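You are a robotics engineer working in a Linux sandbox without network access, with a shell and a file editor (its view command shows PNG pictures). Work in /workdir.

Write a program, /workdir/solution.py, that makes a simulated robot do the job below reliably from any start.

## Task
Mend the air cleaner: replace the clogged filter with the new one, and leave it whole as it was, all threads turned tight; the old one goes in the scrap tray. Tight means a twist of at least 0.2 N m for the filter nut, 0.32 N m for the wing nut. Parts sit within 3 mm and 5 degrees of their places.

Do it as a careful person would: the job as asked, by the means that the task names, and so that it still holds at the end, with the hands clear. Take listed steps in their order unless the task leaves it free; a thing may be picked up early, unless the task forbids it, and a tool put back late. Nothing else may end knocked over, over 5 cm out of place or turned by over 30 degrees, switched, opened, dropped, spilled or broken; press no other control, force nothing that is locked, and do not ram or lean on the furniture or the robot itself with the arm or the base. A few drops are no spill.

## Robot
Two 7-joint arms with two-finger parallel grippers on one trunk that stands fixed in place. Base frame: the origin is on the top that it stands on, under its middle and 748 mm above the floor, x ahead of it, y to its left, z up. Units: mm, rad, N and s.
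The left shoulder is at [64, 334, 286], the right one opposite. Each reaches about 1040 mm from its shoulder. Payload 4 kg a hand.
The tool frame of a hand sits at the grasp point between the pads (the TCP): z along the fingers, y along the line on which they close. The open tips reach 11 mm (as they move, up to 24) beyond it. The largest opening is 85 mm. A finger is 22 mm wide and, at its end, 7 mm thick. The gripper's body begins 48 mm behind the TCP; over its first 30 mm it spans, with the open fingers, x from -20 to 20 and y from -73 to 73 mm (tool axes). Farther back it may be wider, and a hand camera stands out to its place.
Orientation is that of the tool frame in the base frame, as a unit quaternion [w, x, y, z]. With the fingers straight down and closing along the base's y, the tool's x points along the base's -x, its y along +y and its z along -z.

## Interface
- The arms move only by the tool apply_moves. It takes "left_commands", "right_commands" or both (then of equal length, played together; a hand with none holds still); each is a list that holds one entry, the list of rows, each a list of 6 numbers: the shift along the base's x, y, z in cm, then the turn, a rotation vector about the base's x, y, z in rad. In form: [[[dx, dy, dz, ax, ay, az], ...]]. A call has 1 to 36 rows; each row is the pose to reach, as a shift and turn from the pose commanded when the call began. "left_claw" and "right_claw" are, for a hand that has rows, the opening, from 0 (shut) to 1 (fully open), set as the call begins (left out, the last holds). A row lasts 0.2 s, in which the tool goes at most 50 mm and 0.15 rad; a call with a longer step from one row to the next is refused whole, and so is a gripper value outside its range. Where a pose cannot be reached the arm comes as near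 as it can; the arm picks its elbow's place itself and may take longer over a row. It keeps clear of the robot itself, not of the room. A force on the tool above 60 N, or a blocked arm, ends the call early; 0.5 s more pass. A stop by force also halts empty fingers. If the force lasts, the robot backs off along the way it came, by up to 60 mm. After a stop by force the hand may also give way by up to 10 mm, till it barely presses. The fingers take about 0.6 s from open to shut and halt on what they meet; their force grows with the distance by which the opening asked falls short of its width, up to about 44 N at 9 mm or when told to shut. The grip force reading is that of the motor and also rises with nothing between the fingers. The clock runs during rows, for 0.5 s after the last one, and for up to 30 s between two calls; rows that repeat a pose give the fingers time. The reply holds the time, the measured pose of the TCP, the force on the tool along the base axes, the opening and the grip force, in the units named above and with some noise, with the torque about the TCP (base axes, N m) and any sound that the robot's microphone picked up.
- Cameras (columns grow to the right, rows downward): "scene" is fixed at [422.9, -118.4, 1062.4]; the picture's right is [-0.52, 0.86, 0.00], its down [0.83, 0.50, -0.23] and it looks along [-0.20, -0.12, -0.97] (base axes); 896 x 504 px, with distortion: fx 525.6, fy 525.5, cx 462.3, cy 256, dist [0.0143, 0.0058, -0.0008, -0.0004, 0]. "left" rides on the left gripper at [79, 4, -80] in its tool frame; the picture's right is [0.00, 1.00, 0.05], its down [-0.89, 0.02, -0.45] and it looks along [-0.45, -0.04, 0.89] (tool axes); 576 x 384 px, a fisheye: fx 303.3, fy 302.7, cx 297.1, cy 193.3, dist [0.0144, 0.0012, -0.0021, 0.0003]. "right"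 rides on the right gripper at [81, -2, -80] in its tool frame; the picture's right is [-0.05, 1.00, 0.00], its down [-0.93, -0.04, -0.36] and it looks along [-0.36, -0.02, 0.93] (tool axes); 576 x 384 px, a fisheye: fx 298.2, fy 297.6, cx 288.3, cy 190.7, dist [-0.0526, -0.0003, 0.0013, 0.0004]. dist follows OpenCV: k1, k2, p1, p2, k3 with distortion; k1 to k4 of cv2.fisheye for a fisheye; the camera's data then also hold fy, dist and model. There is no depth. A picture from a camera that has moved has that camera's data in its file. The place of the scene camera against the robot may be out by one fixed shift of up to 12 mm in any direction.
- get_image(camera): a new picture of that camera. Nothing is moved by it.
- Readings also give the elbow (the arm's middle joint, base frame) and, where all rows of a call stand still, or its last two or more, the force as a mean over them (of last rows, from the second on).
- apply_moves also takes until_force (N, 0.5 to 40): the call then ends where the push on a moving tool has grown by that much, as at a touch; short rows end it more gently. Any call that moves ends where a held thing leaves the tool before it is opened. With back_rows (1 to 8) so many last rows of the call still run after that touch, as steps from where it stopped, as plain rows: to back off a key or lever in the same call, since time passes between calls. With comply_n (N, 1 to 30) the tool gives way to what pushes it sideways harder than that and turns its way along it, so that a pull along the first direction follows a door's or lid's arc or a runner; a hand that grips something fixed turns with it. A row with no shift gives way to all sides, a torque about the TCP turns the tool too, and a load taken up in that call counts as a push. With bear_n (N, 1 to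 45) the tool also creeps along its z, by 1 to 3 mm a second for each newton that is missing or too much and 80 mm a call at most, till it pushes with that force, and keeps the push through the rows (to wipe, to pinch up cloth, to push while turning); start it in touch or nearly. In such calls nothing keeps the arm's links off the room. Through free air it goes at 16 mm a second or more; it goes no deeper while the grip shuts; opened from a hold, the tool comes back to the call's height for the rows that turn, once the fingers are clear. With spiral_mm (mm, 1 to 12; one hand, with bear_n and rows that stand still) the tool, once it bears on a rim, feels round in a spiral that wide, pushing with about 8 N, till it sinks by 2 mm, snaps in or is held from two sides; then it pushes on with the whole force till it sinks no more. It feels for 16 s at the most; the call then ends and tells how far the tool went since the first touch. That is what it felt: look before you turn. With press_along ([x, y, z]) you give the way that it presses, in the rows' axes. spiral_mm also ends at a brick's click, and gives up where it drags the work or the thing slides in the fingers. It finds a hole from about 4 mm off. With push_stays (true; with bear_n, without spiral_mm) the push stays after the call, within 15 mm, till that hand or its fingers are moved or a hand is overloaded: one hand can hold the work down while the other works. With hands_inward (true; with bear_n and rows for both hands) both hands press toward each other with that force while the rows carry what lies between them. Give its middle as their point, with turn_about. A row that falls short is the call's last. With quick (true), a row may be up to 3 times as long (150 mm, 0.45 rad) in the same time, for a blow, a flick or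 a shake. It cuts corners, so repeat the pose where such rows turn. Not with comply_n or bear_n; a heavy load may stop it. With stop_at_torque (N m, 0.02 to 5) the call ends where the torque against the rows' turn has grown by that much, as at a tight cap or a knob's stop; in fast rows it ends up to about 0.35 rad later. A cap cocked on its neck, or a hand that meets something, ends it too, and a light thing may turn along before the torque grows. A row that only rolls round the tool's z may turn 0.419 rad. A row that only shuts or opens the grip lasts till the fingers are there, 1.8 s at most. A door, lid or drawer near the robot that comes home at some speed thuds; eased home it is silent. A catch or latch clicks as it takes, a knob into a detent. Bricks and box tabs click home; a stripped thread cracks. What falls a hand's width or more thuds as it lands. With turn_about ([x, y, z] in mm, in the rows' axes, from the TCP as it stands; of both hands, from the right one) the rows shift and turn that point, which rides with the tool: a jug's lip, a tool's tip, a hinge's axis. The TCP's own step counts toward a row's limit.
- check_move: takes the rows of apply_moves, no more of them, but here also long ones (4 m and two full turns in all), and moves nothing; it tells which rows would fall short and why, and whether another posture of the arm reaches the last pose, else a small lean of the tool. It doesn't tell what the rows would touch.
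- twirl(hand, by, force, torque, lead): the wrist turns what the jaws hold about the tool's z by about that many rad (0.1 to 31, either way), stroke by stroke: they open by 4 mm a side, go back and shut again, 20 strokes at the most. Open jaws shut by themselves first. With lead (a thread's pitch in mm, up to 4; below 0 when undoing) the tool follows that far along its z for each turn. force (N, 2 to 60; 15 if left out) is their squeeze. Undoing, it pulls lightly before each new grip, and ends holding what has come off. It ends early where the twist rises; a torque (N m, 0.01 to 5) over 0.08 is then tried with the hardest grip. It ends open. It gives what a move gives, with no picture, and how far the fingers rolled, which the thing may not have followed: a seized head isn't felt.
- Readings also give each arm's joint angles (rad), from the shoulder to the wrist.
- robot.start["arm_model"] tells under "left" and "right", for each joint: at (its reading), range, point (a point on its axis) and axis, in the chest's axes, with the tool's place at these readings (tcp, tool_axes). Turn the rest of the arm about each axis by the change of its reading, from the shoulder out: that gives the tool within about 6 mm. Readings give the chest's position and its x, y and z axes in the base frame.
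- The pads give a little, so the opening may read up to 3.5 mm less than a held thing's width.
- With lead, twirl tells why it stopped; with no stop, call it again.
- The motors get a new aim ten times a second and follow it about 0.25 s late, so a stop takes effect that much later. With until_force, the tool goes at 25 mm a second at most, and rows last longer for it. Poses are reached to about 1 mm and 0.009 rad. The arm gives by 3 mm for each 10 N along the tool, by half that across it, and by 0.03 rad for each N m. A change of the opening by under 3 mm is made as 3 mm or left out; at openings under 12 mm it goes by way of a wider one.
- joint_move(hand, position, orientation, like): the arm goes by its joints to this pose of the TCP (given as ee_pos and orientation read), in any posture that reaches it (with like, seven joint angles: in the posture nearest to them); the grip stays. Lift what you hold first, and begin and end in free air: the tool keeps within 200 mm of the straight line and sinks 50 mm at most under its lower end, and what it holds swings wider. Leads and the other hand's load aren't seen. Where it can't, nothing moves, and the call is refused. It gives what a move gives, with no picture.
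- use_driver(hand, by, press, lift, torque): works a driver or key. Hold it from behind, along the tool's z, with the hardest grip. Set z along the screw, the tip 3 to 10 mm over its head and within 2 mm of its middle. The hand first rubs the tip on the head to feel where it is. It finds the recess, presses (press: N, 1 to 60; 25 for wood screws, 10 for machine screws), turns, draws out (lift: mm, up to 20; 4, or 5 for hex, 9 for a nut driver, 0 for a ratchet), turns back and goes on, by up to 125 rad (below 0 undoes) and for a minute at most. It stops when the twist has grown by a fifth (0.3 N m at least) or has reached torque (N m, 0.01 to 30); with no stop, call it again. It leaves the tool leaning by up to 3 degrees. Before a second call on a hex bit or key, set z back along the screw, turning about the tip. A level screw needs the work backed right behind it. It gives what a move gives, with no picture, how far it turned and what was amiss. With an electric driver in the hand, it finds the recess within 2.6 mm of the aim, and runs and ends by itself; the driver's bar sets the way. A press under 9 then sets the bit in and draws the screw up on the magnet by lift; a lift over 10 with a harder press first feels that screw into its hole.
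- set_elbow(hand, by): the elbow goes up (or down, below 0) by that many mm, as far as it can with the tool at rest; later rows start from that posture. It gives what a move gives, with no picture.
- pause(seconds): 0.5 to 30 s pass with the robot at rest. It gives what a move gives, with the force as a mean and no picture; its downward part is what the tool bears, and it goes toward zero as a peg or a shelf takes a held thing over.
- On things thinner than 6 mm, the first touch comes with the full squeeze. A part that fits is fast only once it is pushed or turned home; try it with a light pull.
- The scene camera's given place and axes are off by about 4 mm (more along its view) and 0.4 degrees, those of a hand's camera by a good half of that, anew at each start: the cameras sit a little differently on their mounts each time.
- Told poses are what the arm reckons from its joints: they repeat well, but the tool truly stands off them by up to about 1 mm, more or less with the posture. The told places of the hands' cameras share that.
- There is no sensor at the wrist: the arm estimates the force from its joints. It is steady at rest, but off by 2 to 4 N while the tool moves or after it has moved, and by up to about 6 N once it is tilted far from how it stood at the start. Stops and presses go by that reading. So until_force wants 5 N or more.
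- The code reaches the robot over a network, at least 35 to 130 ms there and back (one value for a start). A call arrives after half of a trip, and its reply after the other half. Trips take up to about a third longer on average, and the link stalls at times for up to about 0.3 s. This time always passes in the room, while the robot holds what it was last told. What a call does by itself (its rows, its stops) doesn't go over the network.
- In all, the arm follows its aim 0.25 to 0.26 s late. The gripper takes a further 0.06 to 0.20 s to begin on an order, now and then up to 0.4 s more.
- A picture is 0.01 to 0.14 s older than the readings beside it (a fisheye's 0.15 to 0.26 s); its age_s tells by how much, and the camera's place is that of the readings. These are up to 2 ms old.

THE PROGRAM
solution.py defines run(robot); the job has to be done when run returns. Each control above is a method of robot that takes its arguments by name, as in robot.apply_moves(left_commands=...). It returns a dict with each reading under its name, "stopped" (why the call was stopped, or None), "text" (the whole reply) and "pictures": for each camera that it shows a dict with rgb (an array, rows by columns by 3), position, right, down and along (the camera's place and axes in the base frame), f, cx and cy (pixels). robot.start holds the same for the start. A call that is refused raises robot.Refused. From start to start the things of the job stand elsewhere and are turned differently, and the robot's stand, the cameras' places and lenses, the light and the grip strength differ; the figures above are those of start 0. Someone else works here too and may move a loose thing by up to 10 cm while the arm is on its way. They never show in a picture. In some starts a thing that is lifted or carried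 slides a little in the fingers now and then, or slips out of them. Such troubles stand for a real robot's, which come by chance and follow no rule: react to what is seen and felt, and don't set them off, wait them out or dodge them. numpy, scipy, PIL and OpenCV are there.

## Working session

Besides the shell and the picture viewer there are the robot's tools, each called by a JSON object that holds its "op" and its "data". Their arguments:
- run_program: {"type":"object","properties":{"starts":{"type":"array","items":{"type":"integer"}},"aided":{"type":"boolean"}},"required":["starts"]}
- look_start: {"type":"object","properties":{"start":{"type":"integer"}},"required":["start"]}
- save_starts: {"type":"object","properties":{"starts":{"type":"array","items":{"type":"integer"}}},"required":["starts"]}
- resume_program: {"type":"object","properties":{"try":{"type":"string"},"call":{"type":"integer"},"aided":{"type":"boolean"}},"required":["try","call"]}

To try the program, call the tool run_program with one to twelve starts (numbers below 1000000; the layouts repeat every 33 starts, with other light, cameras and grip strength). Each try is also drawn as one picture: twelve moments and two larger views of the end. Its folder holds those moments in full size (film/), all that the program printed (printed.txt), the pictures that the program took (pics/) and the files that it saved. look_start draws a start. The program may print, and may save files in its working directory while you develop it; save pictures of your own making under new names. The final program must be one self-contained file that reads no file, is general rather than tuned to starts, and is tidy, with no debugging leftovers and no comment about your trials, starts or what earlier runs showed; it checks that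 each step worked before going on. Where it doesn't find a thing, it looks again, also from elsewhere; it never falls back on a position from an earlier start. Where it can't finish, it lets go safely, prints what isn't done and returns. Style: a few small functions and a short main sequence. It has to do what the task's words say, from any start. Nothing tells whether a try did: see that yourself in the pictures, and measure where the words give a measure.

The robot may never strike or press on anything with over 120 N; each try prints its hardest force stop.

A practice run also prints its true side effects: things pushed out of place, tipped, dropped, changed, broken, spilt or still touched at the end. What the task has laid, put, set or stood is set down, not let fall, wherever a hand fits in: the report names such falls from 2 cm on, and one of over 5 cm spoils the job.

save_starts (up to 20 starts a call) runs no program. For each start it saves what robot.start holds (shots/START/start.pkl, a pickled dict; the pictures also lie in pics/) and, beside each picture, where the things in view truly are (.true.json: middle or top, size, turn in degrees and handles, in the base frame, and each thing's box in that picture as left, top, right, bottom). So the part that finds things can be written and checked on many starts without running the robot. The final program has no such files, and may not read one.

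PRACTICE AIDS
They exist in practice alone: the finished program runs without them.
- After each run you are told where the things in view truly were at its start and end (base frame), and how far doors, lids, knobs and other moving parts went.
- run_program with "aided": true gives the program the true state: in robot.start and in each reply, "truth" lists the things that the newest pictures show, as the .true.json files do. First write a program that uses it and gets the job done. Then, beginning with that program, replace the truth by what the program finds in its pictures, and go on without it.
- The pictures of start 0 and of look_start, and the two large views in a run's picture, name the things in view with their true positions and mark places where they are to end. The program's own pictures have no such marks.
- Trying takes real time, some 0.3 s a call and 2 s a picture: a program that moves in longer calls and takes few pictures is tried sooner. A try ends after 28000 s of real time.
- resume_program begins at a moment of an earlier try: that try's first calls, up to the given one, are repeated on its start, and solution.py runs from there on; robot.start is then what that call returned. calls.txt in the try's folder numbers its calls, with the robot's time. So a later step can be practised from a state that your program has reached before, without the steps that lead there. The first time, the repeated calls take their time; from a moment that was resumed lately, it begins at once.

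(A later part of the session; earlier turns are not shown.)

{"op": "run_program", "data": {"starts": [474,477,480,483,486,489,492,495,497,498,501,505], "aided": true}}

```text
start 474: the program ran to its end; ended at 1155 s after 951 calls; force stops 0; side effects: cleaner cover on the floor; picture: runs/061_start474/film.png
truly, at the start (base frame, mm): new filter middle [271.0, -296.0, 19.0], turned -105.0 degrees; filter cover middle [175.0, -137.0, 79.0], turned 95.0 degrees; wing nut middle [175.0, -137.0, 135.0], turned 76.0 degrees; cleaner scrap top [160.0, 86.0, -5.0], turned 94.0 degrees
truly, at the end (base frame, mm): new filter middle [271.0, -296.0, 19.0], turned -105.0 degrees; filter cover middle [782.0, -204.0, -705.0], turned 88.0 degrees; filter nut middle [175.0, -137.0, 99.0], turned 95.0 degrees; wing nut middle [246.0, -66.0, -1.0], turned 140.0 degrees; clogged filter middle [175.0, -137.0, 64.0], turned 95.0 degrees; cleaner scrap top [160.0, 86.0, -5.0], turned 94.0 degrees
99 put_aside: TEST DROP wing nut
118 put_aside: TEST DROP filter cover
212 put_aside: the filter cover was not found
304 put_aside: the filter cover was not found
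396 put_aside: the filter cover was not found
488 put_aside: the filter cover was not found
580 put_aside: the filter cover was not found
674 put_aside: the filter cover was not found
766 put_aside: the filter cover was not found
858 put_aside: the filter cover was not found
950 put_aside: the filter cover was not found
FAIL RuntimeError('too long')

start 477: the program ran to its end; ended at 1160 s after 616 calls; force stops 0; side effects: none; picture: runs/061_start477/film.png
truly, at the start (base frame, mm): new filter middle [104.0, 94.0, 26.0], turned 52.0 degrees; filter cover middle [152.0, -53.0, 90.0], turned -86.0 degrees; wing nut middle [152.0, -53.0, 146.0], turned 64.0 degrees; cleaner scrap top [307.0, -319.0, 1.0], turned -102.0 degrees; leaflet middle [464.0, 48.0, 139.0], turned -84.0 degrees; scrap tray middle [307.0, -319.0, 15.0], turned -102.0 degrees
truly, at the end (base frame, mm): filter cover middle [152.0, -54.0, 90.0], turned -85.0 degrees; wing nut middle [152.0, -53.0, 145.0], turned 43.0 degrees; clogged filter middle [306.0, -318.0, 30.0], turned -105.0 degrees
194 put_aside: TEST DROP filter nut
244 scrap: TEST DROP clogged filter
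322 put_on: TEST DROP new filter
361 put_on: TEST DROP new filter
402 put_on: TEST DROP filter nut
END cpu 77

start 480: the program ran to its end; ended at 1093 s after 612 calls; force stops 0; side effects: none; picture: runs/061_start480/film.png
truly, at the start (base frame, mm): new filter middle [281.0, 163.0, 22.0], turned -4.0 degrees; filter cover middle [209.0, 301.0, 89.0], turned 86.0 degrees; wing nut middle [209.0, 301.0, 149.0], turned 86.0 degrees; cleaner scrap top [166.0, 581.0, -5.0], turned 100.0 degrees
truly, at the end (base frame, mm): new filter middle [209.0, 302.0, 72.0], turned -123.0 degrees; filter cover middle [208.0, 302.0, 89.0], turned 67.0 degrees; filter nut middle [209.0, 301.0, 111.0], turned 108.0 degrees; wing nut middle [209.0, 301.0, 149.0], turned -140.0 degrees; clogged filter middle [166.0, 582.0, 26.0], turned -72.0 degrees; cleaner scrap top [166.0, 581.0, -5.0], turned 100.0 degrees; scrap tray middle [166.0, 581.0, 9.0], turned 100.0 degrees
196 put_aside: TEST DROP filter nut
297 put_on: TEST DROP new filter
320 put_on: TEST DROP new filter
442 put_on: TEST DROP filter cover
508 put_on: the right arm has no way to where it has to go
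END cpu 54

start 483: the program ran to its end; ended at 1470 s after 951 calls; force stops 0; side effects: cleaner cover on the floor; cleaner nut was dropped, not set down; cleaner filter was dropped, not set down; cleaner filter old was dropped, not set down; picture: runs/061_start483/film.png
truly, at the start (base frame, mm): new filter middle [144.0, -246.0, 24.0], turned -70.0 degrees; filter cover middle [216.0, 90.0, 85.0], turned 89.0 degrees; wing nut middle [216.0, 90.0, 139.0], turned 89.0 degrees; cleaner scrap top [250.0, 388.0, -1.0], turned 93.0 degrees; scrap tray middle [250.0, 388.0, 12.0], turned 93.0 degrees
truly, at the end (base frame, mm): new filter middle [215.0, 90.0, 69.0], turned 64.0 degrees; filter cover middle [709.0, -310.0, -706.0], turned 37.0 degrees; filter nut middle [216.0, 90.0, 105.0], turned 6.0 degrees; wing nut middle [314.0, -151.0, 5.0], turned 38.0 degrees; clogged filter middle [249.0, 387.0, 27.0], turned 63.0 degrees; cleaner scrap top [251.0, 388.0, -1.0], turned 93.0 degrees
215 put_aside: TEST DROP filter nut
246 scrap: TEST DROP clogged filter
337 scrap: the clogged filter slipped out of the hand
425 put_on: the new filter slipped out of the hand
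465 put_on: TEST DROP new filter
524 put_on: the right arm has no way to where it has to go
554 put_on: the right arm has no way to where it has to go
562 put_on: the right arm stopped: out of reach
653 put_on: the filter cover slipped out of the hand
673 put_on: the filter cover slipped out of the hand
769 put_on: the filter cover was not found
865 put_on: the filter cover was not found
FAIL RuntimeError('too long')

start 486: the program ran to its end; ended at 1421 s after 951 calls; force stops 0; side effects: cleaner nut on the floor; picture: runs/061_start486/film.png
truly, at the start (base frame, mm): new filter middle [227.0, 77.0, 18.0], turned 97.0 degrees; filter cover middle [196.0, 212.0, 78.0], turned 88.0 degrees; wing nut middle [196.0, 212.0, 132.0], turned -178.0 degrees; cleaner scrap top [231.0, 525.0, -5.0], turned 73.0 degrees; scrap tray middle [231.0, 525.0, 9.0], turned 73.0 degrees
truly, at the end (base frame, mm): new filter middle [195.0, 212.0, 63.0], turned -9.0 degrees; filter cover middle [300.0, -150.0, 34.0], turned 125.0 degrees; filter nut middle [1256.0, 1318.0, -737.0], turned -6.0 degrees; wing nut middle [330.0, 210.0, 0.0], turned 62.0 degrees; clogged filter middle [230.0, 524.0, 23.0], turned 126.0 degrees; cleaner scrap top [231.0, 525.0, -5.0], turned 73.0 degrees; scrap tray middle [231.0, 525.0, 9.0], turned 73.0 degrees
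179 put_aside: TEST DROP filter nut
242 scrap: TEST DROP clogged filter
336 put_on: the fingers did not get the new filter
356 put_on: TEST DROP new filter
403 put_on: TEST DROP new filter
727 put_on: the fingers did not get the filter nut
898 put_on: the fingers did not get the filter nut
FAIL RuntimeError('too long')

start 489: the program ran to its end; ended at 1390 s after 810 calls; force stops 0; side effects: none; picture: runs/061_start489/film.png
truly, at the start (base frame, mm): new filter middle [185.0, 484.0, 29.0], turned -9.0 degrees; filter cover middle [72.0, 172.0, 92.0], turned -89.0 degrees; wing nut middle [72.0, 172.0, 148.0], turned -60.0 degrees; cleaner scrap top [12.0, -152.0, 3.0], turned -73.0 degrees; leaflet middle [333.0, 177.0, 130.0], turned -92.0 degrees
truly, at the end (base frame, mm): filter cover middle [72.0, 171.0, 92.0], turned 33.0 degrees; wing nut middle [72.0, 172.0, 147.0], turned 136.0 degrees; clogged filter middle [14.0, -150.0, 32.0], turned -62.0 degrees; cleaner scrap top [12.0, -152.0, 3.0], turned -73.0 degrees
101 put_aside: TEST DROP wing nut
120 put_aside: TEST DROP filter cover
234 scrap: TEST DROP clogged filter
266 scrap: the clogged filter slipped out of the hand
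329 put_on: TEST DROP new filter
352 put_on: TEST DROP new filter
373 put_on: the new filter slipped out of the hand
411 put_on: the right arm has no way to where it has to go
660 put_on: the right arm has no way to where it has to go
END cpu 111

start 492: the program ran to its end; ended at 2235 s after 953 calls; force stops 0; side effects: none; picture: runs/061_start492/film.png
truly, at the start (base frame, mm): new filter middle [80.0, 150.0, 21.0], turned 84.0 degrees; filter cover middle [155.0, -66.0, 84.0], turned -85.0 degrees; wing nut middle [155.0, -66.0, 140.0], turned -85.0 degrees; cleaner scrap top [239.0, -375.0, -5.0], turned -132.0 degrees; leaflet middle [470.0, -79.0, 134.0], turned -101.0 degrees; scrap tray middle [239.0, -375.0, 9.0], turned -132.0 degrees
truly, at the end (base frame, mm): filter cover middle [154.0, -66.0, 84.0], turned -48.0 degrees; wing nut middle [197.0, -65.0, 5.0], turned 8.0 degrees; clogged filter middle [239.0, -376.0, 25.0], turned -76.0 degrees; cleaner scrap top [239.0, -375.0, -5.0], turned -132.0 degrees; leaflet middle [470.0, -79.0, 134.0], turned -101.0 degrees
119 put_aside: TEST DROP wing nut
201 put_aside: TEST DROP filter nut
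334 put_on: TEST DROP filter nut
362 put_on: the filter nut does not go over the stud
448 put_on: TEST DROP filter cover
684 put_on: TEST DROP wing nut
FAIL RuntimeError('too long')

start 495: the program ran to its end; ended at 1557 s after 955 calls; force stops 0; side effects: cleaner filter on the floor; cleaner nut on the floor; picture: runs/061_start495/film.png
truly, at the start (base frame, mm): new filter middle [157.0, -571.0, 23.0], turned 0.0 degrees; filter cover middle [83.0, -187.0, 90.0], turned 83.0 degrees; wing nut middle [83.0, -187.0, 151.0], turned -115.0 degrees; cleaner scrap top [175.0, 66.0, -4.0], turned 66.0 degrees
truly, at the end (base frame, mm): new filter middle [234.0, -584.0, -719.0], turned 157.0 degrees; filter cover middle [270.0, 209.0, 41.0], turned 53.0 degrees; wing nut middle [210.0, -224.0, 3.0], turned 96.0 degrees; clogged filter middle [174.0, 68.0, 27.0], turned -112.0 degrees; cleaner scrap top [175.0, 66.0, -4.0], turned 66.0 degrees
196 put_aside: TEST DROP filter nut
758 put_aside: the filter nut was not found
813 scrap: TEST DROP clogged filter
954 put_on: TEST DROP new filter
FAIL RuntimeError('too long')

start 497: the program ran to its end; ended at 1951 s after 953 calls; force stops 0; side effects: cleaner filter old was dropped, not set down; picture: runs/061_start497/film.png
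truly, at the start (base frame, mm): new filter middle [289.0, 252.0, 27.0], turned -98.0 degrees; filter cover middle [151.0, -49.0, 89.0], turned -95.0 degrees; wing nut middle [151.0, -49.0, 145.0], turned -162.0 degrees; cleaner scrap top [205.0, -298.0, 2.0], turned -77.0 degrees; leaflet middle [465.0, -34.0, 137.0], turned -82.0 degrees; scrap tray middle [205.0, -298.0, 15.0], turned -77.0 degrees
truly, at the end (base frame, mm): new filter middle [289.0, 252.0, 27.0], turned -98.0 degrees; filter cover middle [330.0, 451.0, 43.0], turned -71.0 degrees; filter nut middle [288.0, 71.0, 11.0], turned 149.0 degrees; wing nut middle [301.0, -78.0, 8.0], turned -48.0 degrees; clogged filter middle [273.0, -95.0, 24.0], turned 39.0 degrees; cleaner scrap top [205.0, -298.0, 2.0], turned -77.0 degrees; leaflet middle [465.0, -34.0, 137.0], turned -82.0 degrees; scrap tray middle [205.0, -298.0, 15.0], turned -77.0 degrees
175 put_aside: TEST DROP filter nut
202 scrap: TEST DROP clogged filter
419 scrap: the fingers did not get the clogged filter
645 scrap: the fingers did not get the clogged filter
785 scrap: the left arm has no way to where it has to go
FAIL RuntimeError('too long')

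start 498: the program ran to its end; ended at 635 s after 728 calls; force stops 0; side effects: none; picture: runs/061_start498/film.png
truly, at the start (base frame, mm): new filter middle [91.0, 215.0, 25.0], turned 140.0 degrees; filter cover middle [113.0, 84.0, 95.0], turned -86.0 degrees; wing nut middle [113.0, 84.0, 156.0], turned -86.0 degrees; cleaner scrap top [199.0, -166.0, -4.0], turned -77.0 degrees; leaflet middle [429.0, 115.0, 131.0], turned -88.0 degrees
truly, at the end (base frame, mm): new filter middle [91.0, 215.0, 25.0], turned 140.0 degrees; filter cover middle [181.0, 234.0, 36.0], turned 146.0 degrees; filter nut middle [255.0, 1.0, 1.0], turned 153.0 degrees; wing nut middle [168.0, 293.0, 3.0], turned -135.0 degrees; clogged filter middle [199.0, -168.0, 28.0], turned -45.0 degrees; cleaner scrap top [199.0, -166.0, -4.0], turned -77.0 degrees
113 put_aside: TEST DROP wing nut
174 put_aside: TEST DROP filter cover
283 put_aside: the filter nut slipped out of the hand
396 put_on: the right arm has no way to where it has to go
426 put_on: the right arm has no way to where it has to go
456 put_on: the right arm has no way to where it has to go
486 put_on: the right arm has no way to where it has to go
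516 put_on: the right arm has no way to where it has to go
546 put_on: the right arm has no way to where it has to go
576 put_on: the right arm has no way to where it has to go
606 put_on: the right arm has no way to where it has to go
636 put_on: the right arm has no way to where it has to go
666 put_on: the right arm has no way to where it has to go
696 put_on: the right arm has no way to where it has to go
726 put_on: the right arm has no way to where it has to go
728 Not done: put on the new filter
728 Not done: put on the filter nut
728 Not done: put on the filter cover
728 Not done: put on the wing nut
END cpu 78

start 501: the program ran to its end; ended at 2213 s after 951 calls; force stops 0; side effects: none; picture: runs/061_start501/film.png
truly, at the start (base frame, mm): new filter middle [244.0, 138.0, 25.0], turned -133.0 degrees; filter cover middle [138.0, -96.0, 94.0], turned -84.0 degrees; wing nut middle [138.0, -96.0, 155.0], turned -84.0 degrees; cleaner scrap top [301.0, -349.0, -4.0], turned -59.0 degrees; leaflet middle [512.0, -82.0, 131.0], turned -85.0 degrees; scrap tray middle [301.0, -349.0, 9.0], turned -59.0 degrees
truly, at the end (base frame, mm): new filter middle [244.0, 138.0, 25.0], turned -133.0 degrees; filter cover middle [346.0, 239.0, 43.0], turned -101.0 degrees; filter nut middle [286.0, -164.0, 1.0], turned 78.0 degrees; wing nut middle [219.0, -80.0, 4.0], turned 114.0 degrees; clogged filter middle [164.0, -102.0, 145.0], turned -103.0 degrees; cleaner scrap top [301.0, -349.0, -4.0], turned -59.0 degrees; leaflet middle [512.0, -82.0, 131.0], turned -85.0 degrees; scrap tray middle [301.0, -349.0, 9.0], turned -59.0 degrees
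107 put_aside: TEST DROP wing nut
214 scrap: TEST DROP clogged filter
431 scrap: the fingers did not get the clogged filter
FAIL RuntimeError('too long')

start 505: the program ran to its end; ended at 1449 s after 953 calls; force stops 0; side effects: none; picture: runs/061_start505/film.png
truly, at the start (base frame, mm): new filter middle [258.0, 236.0, 24.0], turned -46.0 degrees; filter cover middle [149.0, 67.0, 86.0], turned -84.0 degrees; wing nut middle [149.0, 67.0, 141.0], turned 79.0 degrees; cleaner scrap top [282.0, -182.0, -1.0], turned -57.0 degrees; leaflet middle [454.0, 193.0, 134.0], turned -102.0 degrees; scrap tray middle [282.0, -182.0, 12.0], turned -57.0 degrees
truly, at the end (base frame, mm): new filter middle [149.0, 68.0, 70.0], turned -117.0 degrees; filter cover middle [294.0, -461.0, 44.0], turned 51.0 degrees; filter nut middle [149.0, 67.0, 106.0], turned 1.0 degrees; wing nut middle [165.0, 197.0, 5.0], turned -108.0 degrees; clogged filter middle [241.0, -423.0, 28.0], turned -115.0 degrees; cleaner scrap top [267.0, -433.0, -1.0], turned -75.0 degrees; scrap tray middle [267.0, -433.0, 12.0], turned -75.0 degrees; leaflet middle [518.0, 190.0, 134.0], turned -85.0 degrees
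126 put_aside: TEST DROP filter cover
217 put_aside: TEST DROP filter nut
244 scrap: TEST DROP clogged filter
386 put_on: the filter nut slipped out of the hand
560 put_on: TEST DROP filter cover
912 put_on: the filter cover could not be picked up
FAIL RuntimeError('too long')
```

```bash
cd /workdir; ls; ls dev src; ls runs 2>/dev/null | tail -30; cat dev/build.py; cat dev/S.sh
```

```text
dev
final_045.py
final_050.py
final_054.py
final_060.py
pics
runs
shots
solution.py
src
src_024
src_026
src_032
src_043
src_046
src_053
src_060
start0
dev:
L.sh
S.sh
audit.py
audit2.py
base.py
build.py
cam.py
cases.pkl
col.pkl
data.py
drop.sh
drops.txt
ed.py
ev.py
ev2.py
exp_tight.txt
exp_topple.txt
last.py
lint.py
maps
maps.pkl
mk.py
mkset.py
motion1.py
multi.py
plan.py
plan2.py
plan3.out
plan3.py
res.pkl
stress.out
stress.py
t1.py
t10.py
t11.py
t12.py
t13.py
t14.py
t15.py
t16.py
t17.py
t18.py
t19.py
t2.py
t20.py
t21.py
t22.py
t23.py
t24.out
t24.py
t25.py
t26.py
t27.py
t28.py
t29.py
t3.py
t4.py
t40.py
t41.py
t42.py
t43.py
t44.py
t45.py
t46.py
t47.py
t48.py
t5.py
t6.py
t7.py
t8.py
t9.py
tones.pkl
vt.py

src:
1_head.py
2_arm.py
3_vision.py
4_job.py
9_debug.py
old
054_start434
055_start440
055_start443
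055_start446
055_start449
055_start452
055_start455
055_start458
055_start461
055_start464
055_start467
055_start470
055_start471
056_start470
057_start470
058_start446
059_start461
060_start467
061_start474
061_start477
061_start480
061_start483
061_start486
061_start489
061_start492
061_start495
061_start497
061_start498
061_start501
061_start505
import sys,zlib,base64
mode=sys.argv[1]
fs=['1_head','2_arm','3_vision','4_job']+(['9_debug'] if mode!='final' else [])
s='\n\n\n'.join(open(f'/workdir/src/{f}.py').read().strip('\n') for f in fs)+'\n'
if mode=='exp':  # build.py exp STATE.pkl < body
    blob=base64.b64encode(zlib.compress(open(sys.argv[2],'rb').read())).decode()
    s+=f'def _run(robot):\n    job = _restore(robot, "{blob}")\n'+''.join('    '+l for l in sys.stdin)
open('/workdir/solution.py','w').write(s); compile(s,'s','exec'); print(len(s.split('\n')),'lines')
# S.sh RUN FROM TO : compact log
awk -v a=$2 -v b=$3 '{n=$1+0; if(n>0) c=n; if(c>=a && c<=b) print}' /workdir/runs/$1/log.txt | grep -v '0.00/0.00' | sed -E 's/ check [a-z_\/]* (left|right) hand would fall short: / CHK /; s/\(1 is at the shoulder\)//; s/ F=[-0-9 ]* Tz=[-0-9.]*//; s/\.\. \(row [0-9]+//' | awk '{k=$2 $3 $5 $6 $7; if($2=="CHK" && k==p) next; p=k; print}' | sed "s#/_drop_play##g" | cut -c1-${4:-150}
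```

```bash
cd /workdir; cat src/1_head.py src/2_arm.py
```

```text
"""Replace the air cleaner's clogged filter.

Units are mm, rad, N and N m. The pose of a hand is [x, y, z, yaw, lean]: the yaw is the heading of
the tool's x, the lean a turn about the line on which the fingers close. The pose of a part is
[x, y, z, yaw, tilt, roll]: its middle, the heading and angle of its tilt, and a turn about its axis.
"""
import re
from collections import namedtuple
from contextlib import suppress
from itertools import product

import cv2
import numpy as np
from numpy.linalg import norm
from scipy import ndimage
from scipy.spatial.distance import cdist
from scipy.spatial.transform import Rotation

TRIES = 12
STROKES = 36
PITCH = 1.0
STUD_HEIGHT = 151.5
TOOL_LENGTH = 309.5
SHOULDER_HEIGHT = 286.0
ROBOT_HEIGHT = 600.0
CRAMPED = 295.0                 # with the wrist nearer to the arm's foot, the shoulder may turn over
TRAY_FLOOR = 4.0
STEEP, TALLEST = 1.9, 315.0     # unknown things are taken to rise from their edges at this slope, to this height
THREAD = 8.0                    # how far above its seat a nut meets the thread
HOVER = 45.0                    # how far from a part the hand stands to look at it
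CLEARLY, BARELY = 0.42, 0.3     # shares of a part's edges that have to show
LYING = np.pi / 2
COMFORTS = (0, -20, -45)        # least merits of a hand's pose: at ease, then more and more cramped
LEANS = (0, 0.2, -0.2, 0.4, -0.4, 0.6, -0.6)
TURN_OVER = (0.6, -0.92)        # leans at which a fallen part is taken and set down again
TWISTS = np.linspace(-1.8, 1.8, 19)
LOOKOUTS = np.array([(x, y) for x in (200, 340) for y in (-560, -280, 0, 280, 560)])

CELL = 5
BENCH_GRID = np.dstack(np.mgrid[-200:600:CELL, -850:850:CELL]).astype(float)
BENCH_MIDDLE = (abs(BENCH_GRID - [140, 0]) < [150, 500]).all(-1)

# The robot's trunk as upright cylinders (x, y, radius, top); the open hand with its camera as
# discs in the tool frame (x, y, z, radius).
TRUNK = [(0, 0, 55, 130), (55, 0, 35, 130), (-25, 0, 35, ROBOT_HEIGHT)]
HAND = np.array([(0, side * y, z, radius) for side in (1, -1)
                 for y, z, radius in ((35, 18, 12), (45, 10, 12), (54, -15, 20))]
                + [(70, 0, -55, 35), (0, 0, -75, 48), (0, 0, -150, 48), (0, 0, -230, 48), (0, 0, -310, 55)])

# Outlines (radius, z) at nominal size, from the lower hole round the outside to the upper one.
COVER = [(38, 0), (41, 0), (41, 62.8), (23.5, 75), (22.4, 94), (4, 94)]
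FILTER = [(13, 0), (28, 0), (28, 5), (28, 55), (28, 60), (4.6, 60)]
NUT = [(4.6, 0), (7.5, 0), (7.5, 3.5), (13.1, 3.5), (13.1, 16), (4.6, 16)]
HUB = [(4.8, 0), (8.8, 0), (8.8, 16.4), (3.5, 16.4)]
TRAY = [(88, 0), (88, 36)]

# Pairs of blocks: half thickness, inner and outer distance from the axis, bottom, top.
WINGS = (3.1, 9, 21.8, 3.5, 20)
OPEN_PADS = (10.8, 42.6, 49.3, 0, 35.5)

# A way to hold a part: how good it is, the hand's pose, and the lean at which to set the part down.
Hold = namedtuple('Hold', 'merit arm pose end_lean')

# A part in pictures: how likely it is all in all, the share of its edges that show, and its pose.
Sighting = namedtuple('Sighting', 'merit score pose')

# A colour, as the logarithms of red over green, of green over blue, and of red.
Tone = namedtuple('Tone', 'red yellow light')


class Trouble(Exception):
    """A step did not work."""


def likeliest(choices):
    return max(choices, key=lambda choice: choice.merit)


def wrap(angle, period=2 * np.pi):
    return (angle + period / 2) % period - period / 2


def heading(angle):
    return np.stack([np.cos(angle), np.sin(angle)], -1)


def attitude(yaw, lean, askew=0):
    return Rotation.from_euler('ZYX', [yaw, lean, np.pi + askew])


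def at_height(pose, z):
    return np.r_[pose[:2], z, pose[3:]]


def drawn_back(pose, distance):
    yaw, lean = pose[3:]
    return pose + distance * np.array([np.sin(lean) * np.cos(yaw), np.sin(lean) * np.sin(yaw), np.cos(lean), 0, 0])


def alike(pose, other, yaw):
    return (abs(pose - other) < [12, 12, 12, yaw, 0.1]).all()


def crosswise(pose, yaw):
    return abs(wrap(yaw - pose[3], np.pi)) > np.pi / 4


def tip_depth(opening, lean=0):
    """How far the fingertips reach below the TCP."""
    return (24 - (opening - 10) ** 2 / 440) * np.cos(lean) + 11 * abs(np.sin(lean))


def opening_for(width):
    return float(np.clip(width + 26, 56, 85))


def distances(xy):
    return norm(BENCH_GRID - xy[:2], axis=-1)


def within(xy, distance):
    return distances(xy) < distance


def value_at(cells, poses):
    """What a map over BENCH_GRID holds at the places of the poses."""
    return ndimage.map_coordinates(cells, ((poses[:, :2] - BENCH_GRID[0, 0]) / CELL).T, order=0, mode='nearest')


def spaced(path, step, rate=0.14):
    """Poses along a path after its first, at most a step and a turn of rate apart."""
    ways = np.diff(path, axis=0)
    clock = np.r_[0, np.cumsum(np.maximum(norm(ways[:, :3], axis=1) / step, norm(ways[:, 3:], axis=1) / rate))]
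    ticks = np.linspace(0, clock[-1], int(clock[-1]) + 2)[1:]
    return list(np.transpose([np.interp(ticks, clock, column) for column in np.transpose(path)]))
class Arm:
    """One arm. It keeps track of the commanded pose, to which all rows are relative."""

    def __init__(self, robot, side):
        self.robot, self.side, self.reply = robot, side, robot.start
        self.foot = np.array(robot.start['arm_model'][side]['point'][0][:2])
        self.outward = np.sign(self.foot[1])
        self.camera_errors = []  # tool frame
        self.bench_tone = None   # as this hand's camera shows it
        self.load = None         # the part in the fingers
        self.cargo = None        # points of that part, tool frame
        self.hold = None         # how it was taken
        self.barred = []         # poses that could not be reached, or were of no use
        self.parked = False
        self.sync()

    def read(self, name):
        return np.array(self.reply[f'{self.side}_{name}'])

    def bearing(self, xy):
        return np.arctan2(xy[1] - self.foot[1], xy[0] - self.foot[0])

    @property
    def turn(self):
        return Rotation.from_quat(np.roll(self.read('orientation'), -1))

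    @property
    def pose(self):
        """The measured pose; the wrist joint tells which full turn the yaw is in."""
        point = self.read('ee_pos')
        yaw, lean, _ = self.turn.as_euler('ZYX')
        rough = self.bearing(point) - self.outward * self.read('joint angles')[6]
        return np.r_[point, rough + wrap(yaw - rough), lean]

    def sync(self):
        self.aim, self.askew = self.pose, wrap(self.turn.as_euler('ZYX')[2] - np.pi)

    def reaches(self, pose):
        stretch = norm(drawn_back(pose, TOOL_LENGTH)[:3] - [*self.foot, SHOULDER_HEIGHT])
        return 255 < stretch < 710 and not any(alike(pose, barred, 0.3) for barred in self.barred)

    def rows(self, poses):
        rows, askew, back = [], self.askew, attitude(*self.aim[3:], self.askew).inv()
        for pose in poses:
            askew -= np.clip(askew, -0.04, 0.04)
            turn = (attitude(*pose[3:], askew) * back).as_rotvec()
            if abs(turn[2] - (pose[3] - self.aim[3])) > np.pi:
                turn *= 1 - 2 * np.pi / norm(turn)
            rows.append(np.r_[(pose[:3] - self.aim[:3]) / 10, turn].tolist())
        return {f'{self.side}_commands': [rows]}

    def count_reachable(self, poses):
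        """How many of the poses the arm can go through, one after the other."""
        short = re.search(r'row (\d+)', self.robot.check_move(**self.rows(poses))['text'])
        return int(short[1]) - 1 if short else len(poses)

    def play(self, poses, opening=None, **options):
        """Go through the poses. True if a touch or a twist that was asked for ended the move."""
        if len(poses) > 36:
            return self.play(poses[:36], opening, **options) or self.play(poses[36:], **options)
        if opening is not None:
            options[f'{self.side}_claw'] = opening / 85
            self.load = None
        self.reply = self.robot.apply_moves(**self.rows(poses), **options)
        self.aim, self.askew = np.array(poses[-1]), 0
        stop = self.reply['stopped'] or ('out of reach' if 'out of reach' in self.reply['text'] else '')
        if "row's line" in stop:
            self.aim[2] = self.pose[2]
        elif stop or 'bear_n' in options:
            self.sync()
        if self.load and ('left the tool' in stop or not self.load.fills(self.read('grip_width'))):
            part = self.load
            if not part.on_stud:
                part.lose(self.aim)
            self.play([self.aim], opening=opening_for(part.waist))
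            raise Trouble(f'the {part.name} slipped out of the hand')
        if stop and 'asked' not in stop and 'spiral_mm' not in options:
            raise Trouble(f'the {self.side} arm stopped: {stop}')
        return bool(stop)

    def line(self, pose, step=20, rate=0.14, wait=0, **options):
        return self.play([self.aim] * wait + spaced([self.aim, pose], step, rate), **options)

    def to_height(self, z, **options):
        return self.line(at_height(self.aim, z), **options)

    def touch(self, z):
        """Feel the way to a height. True if something was met."""
        return self.to_height(z, step=max(4, abs(z - self.aim[2]) / 30), until_force=7)

    def align(self, pose, **options):
        """Come to rest in free air, then move over the pose with what error was left taken out."""
        self.play([self.aim], **options)
        self.sync()
        self.line(at_height(pose, self.aim[2]))

    def routes(self, pose):
        """Paths to a pose, round the arm's foot, straight or bent; the hand turns all along, first, last, or both."""
        ends = np.array([self.aim, pose])
        radius = min(*norm(ends[:, :2] - self.foot, axis=1), CRAMPED + 10)
        upright = np.c_[self.bearing(ends.T), [0, 0]]
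        attitudes = [ends[:, 3:], ends[[1, 1], 3:], ends[[0, 0], 3:], upright, 0 * upright]
        for bend, on_the_way in product((0, -70, 70), attitudes):
            path = np.linspace(*np.c_[ends[:, :3], on_the_way], 24)
            x, y = path[1:-1, :2].T
            least = self.foot[0] + np.sqrt(np.maximum(radius ** 2 - (y - self.foot[1]) ** 2, 0))
            x[:] = np.maximum(x + bend * np.sin(np.linspace(0.15, 3, 22)), least)
            yield np.r_[np.linspace(self.aim, path[0], 5), path[1:-1], np.linspace(path[-1], pose, 5)]

    def unwind(self):
        """If the shoulder or the wrist has turned over, bring it round again, high above the bench."""
        joints = self.read('joint angles')
        if (joints[1] > 0 or abs(joints[2]) < 1) and abs(joints[4]) < 1.8:
            return
        for yaw in sorted((0.9, -0.9), key=lambda yaw: abs(self.bearing(self.aim) + self.outward / 2 - yaw)):
            with suppress(Trouble, self.robot.Refused):
                self.to_height(max(self.aim[2], 360))
                self.reply = self.robot.joint_move(
                    hand=self.side, position=np.r_[self.foot + 320 * heading(yaw), 380].tolist(),
                    orientation=np.roll(attitude(yaw, 0).as_quat(), 1).tolist(),
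                    like=[float(-self.outward * yaw), 0.02, 0, 1.6, 0, 1.5, 0])
                return self.sync()

    def grasp(self, part):
        self.play([self.aim], opening=0)
        if not part.fills(self.read('grip_width')):
            part.lose(self.aim)
            self.release()
            raise Trouble(f'the fingers did not get the {part.name}')
        self.load, part.lost, part.missed = part, False, []

    def carry(self, hold):
        """From now on the load goes with the hand."""
        self.hold, self.load.on_stud = hold, False
        self.cargo = self.turn.inv().apply(self.load.points() - self.pose[:3])

    def regrasp(self, part, pose):
        """Open, turn back to a pose, and take hold of the part again."""
        self.line(pose, rate=0.35, wait=2, opening=opening_for(part.waist))
        self.grasp(part)

    def release(self):
        """Open the fingers and draw the hand back."""
        self.play([self.aim], opening=opening_for(self.read('grip_width')))
        self.line(drawn_back(self.aim, HOVER))

    def feel_top(self, expected, margin):
        """The height of the surface under the fingertips."""
        depth = tip_depth(self.read('grip_width'))
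        self.to_height(expected + depth + margin)
        if not self.touch(expected + depth - margin):
            raise Trouble('nothing was felt where a surface should be')
        top = self.pose[2] - depth
        self.to_height(self.aim[2] + 30)
        return top

    def load_is_free(self):
        """Pull lightly at the held nut, to feel whether a thread holds it."""
        before = self.pose[2]
        self.to_height(before + 4)
        return self.pose[2] > before + 2.5

    def look(self):
        """Open the hand and take a picture; the finger pads in it show where the camera truly sits."""
        self.play([self.aim], opening=85)
        view = View(self.robot.get_image(camera=self.side)['pictures'][self.side], self.bench_tone)
        if self.bench_tone is None:
            self.bench_tone = view.bench_tone
        self.camera_errors.append(self.turn.inv().apply(camera_error(view, self.pose)))
        view.eye -= self.turn.apply(np.median(self.camera_errors, 0))
        return view
```

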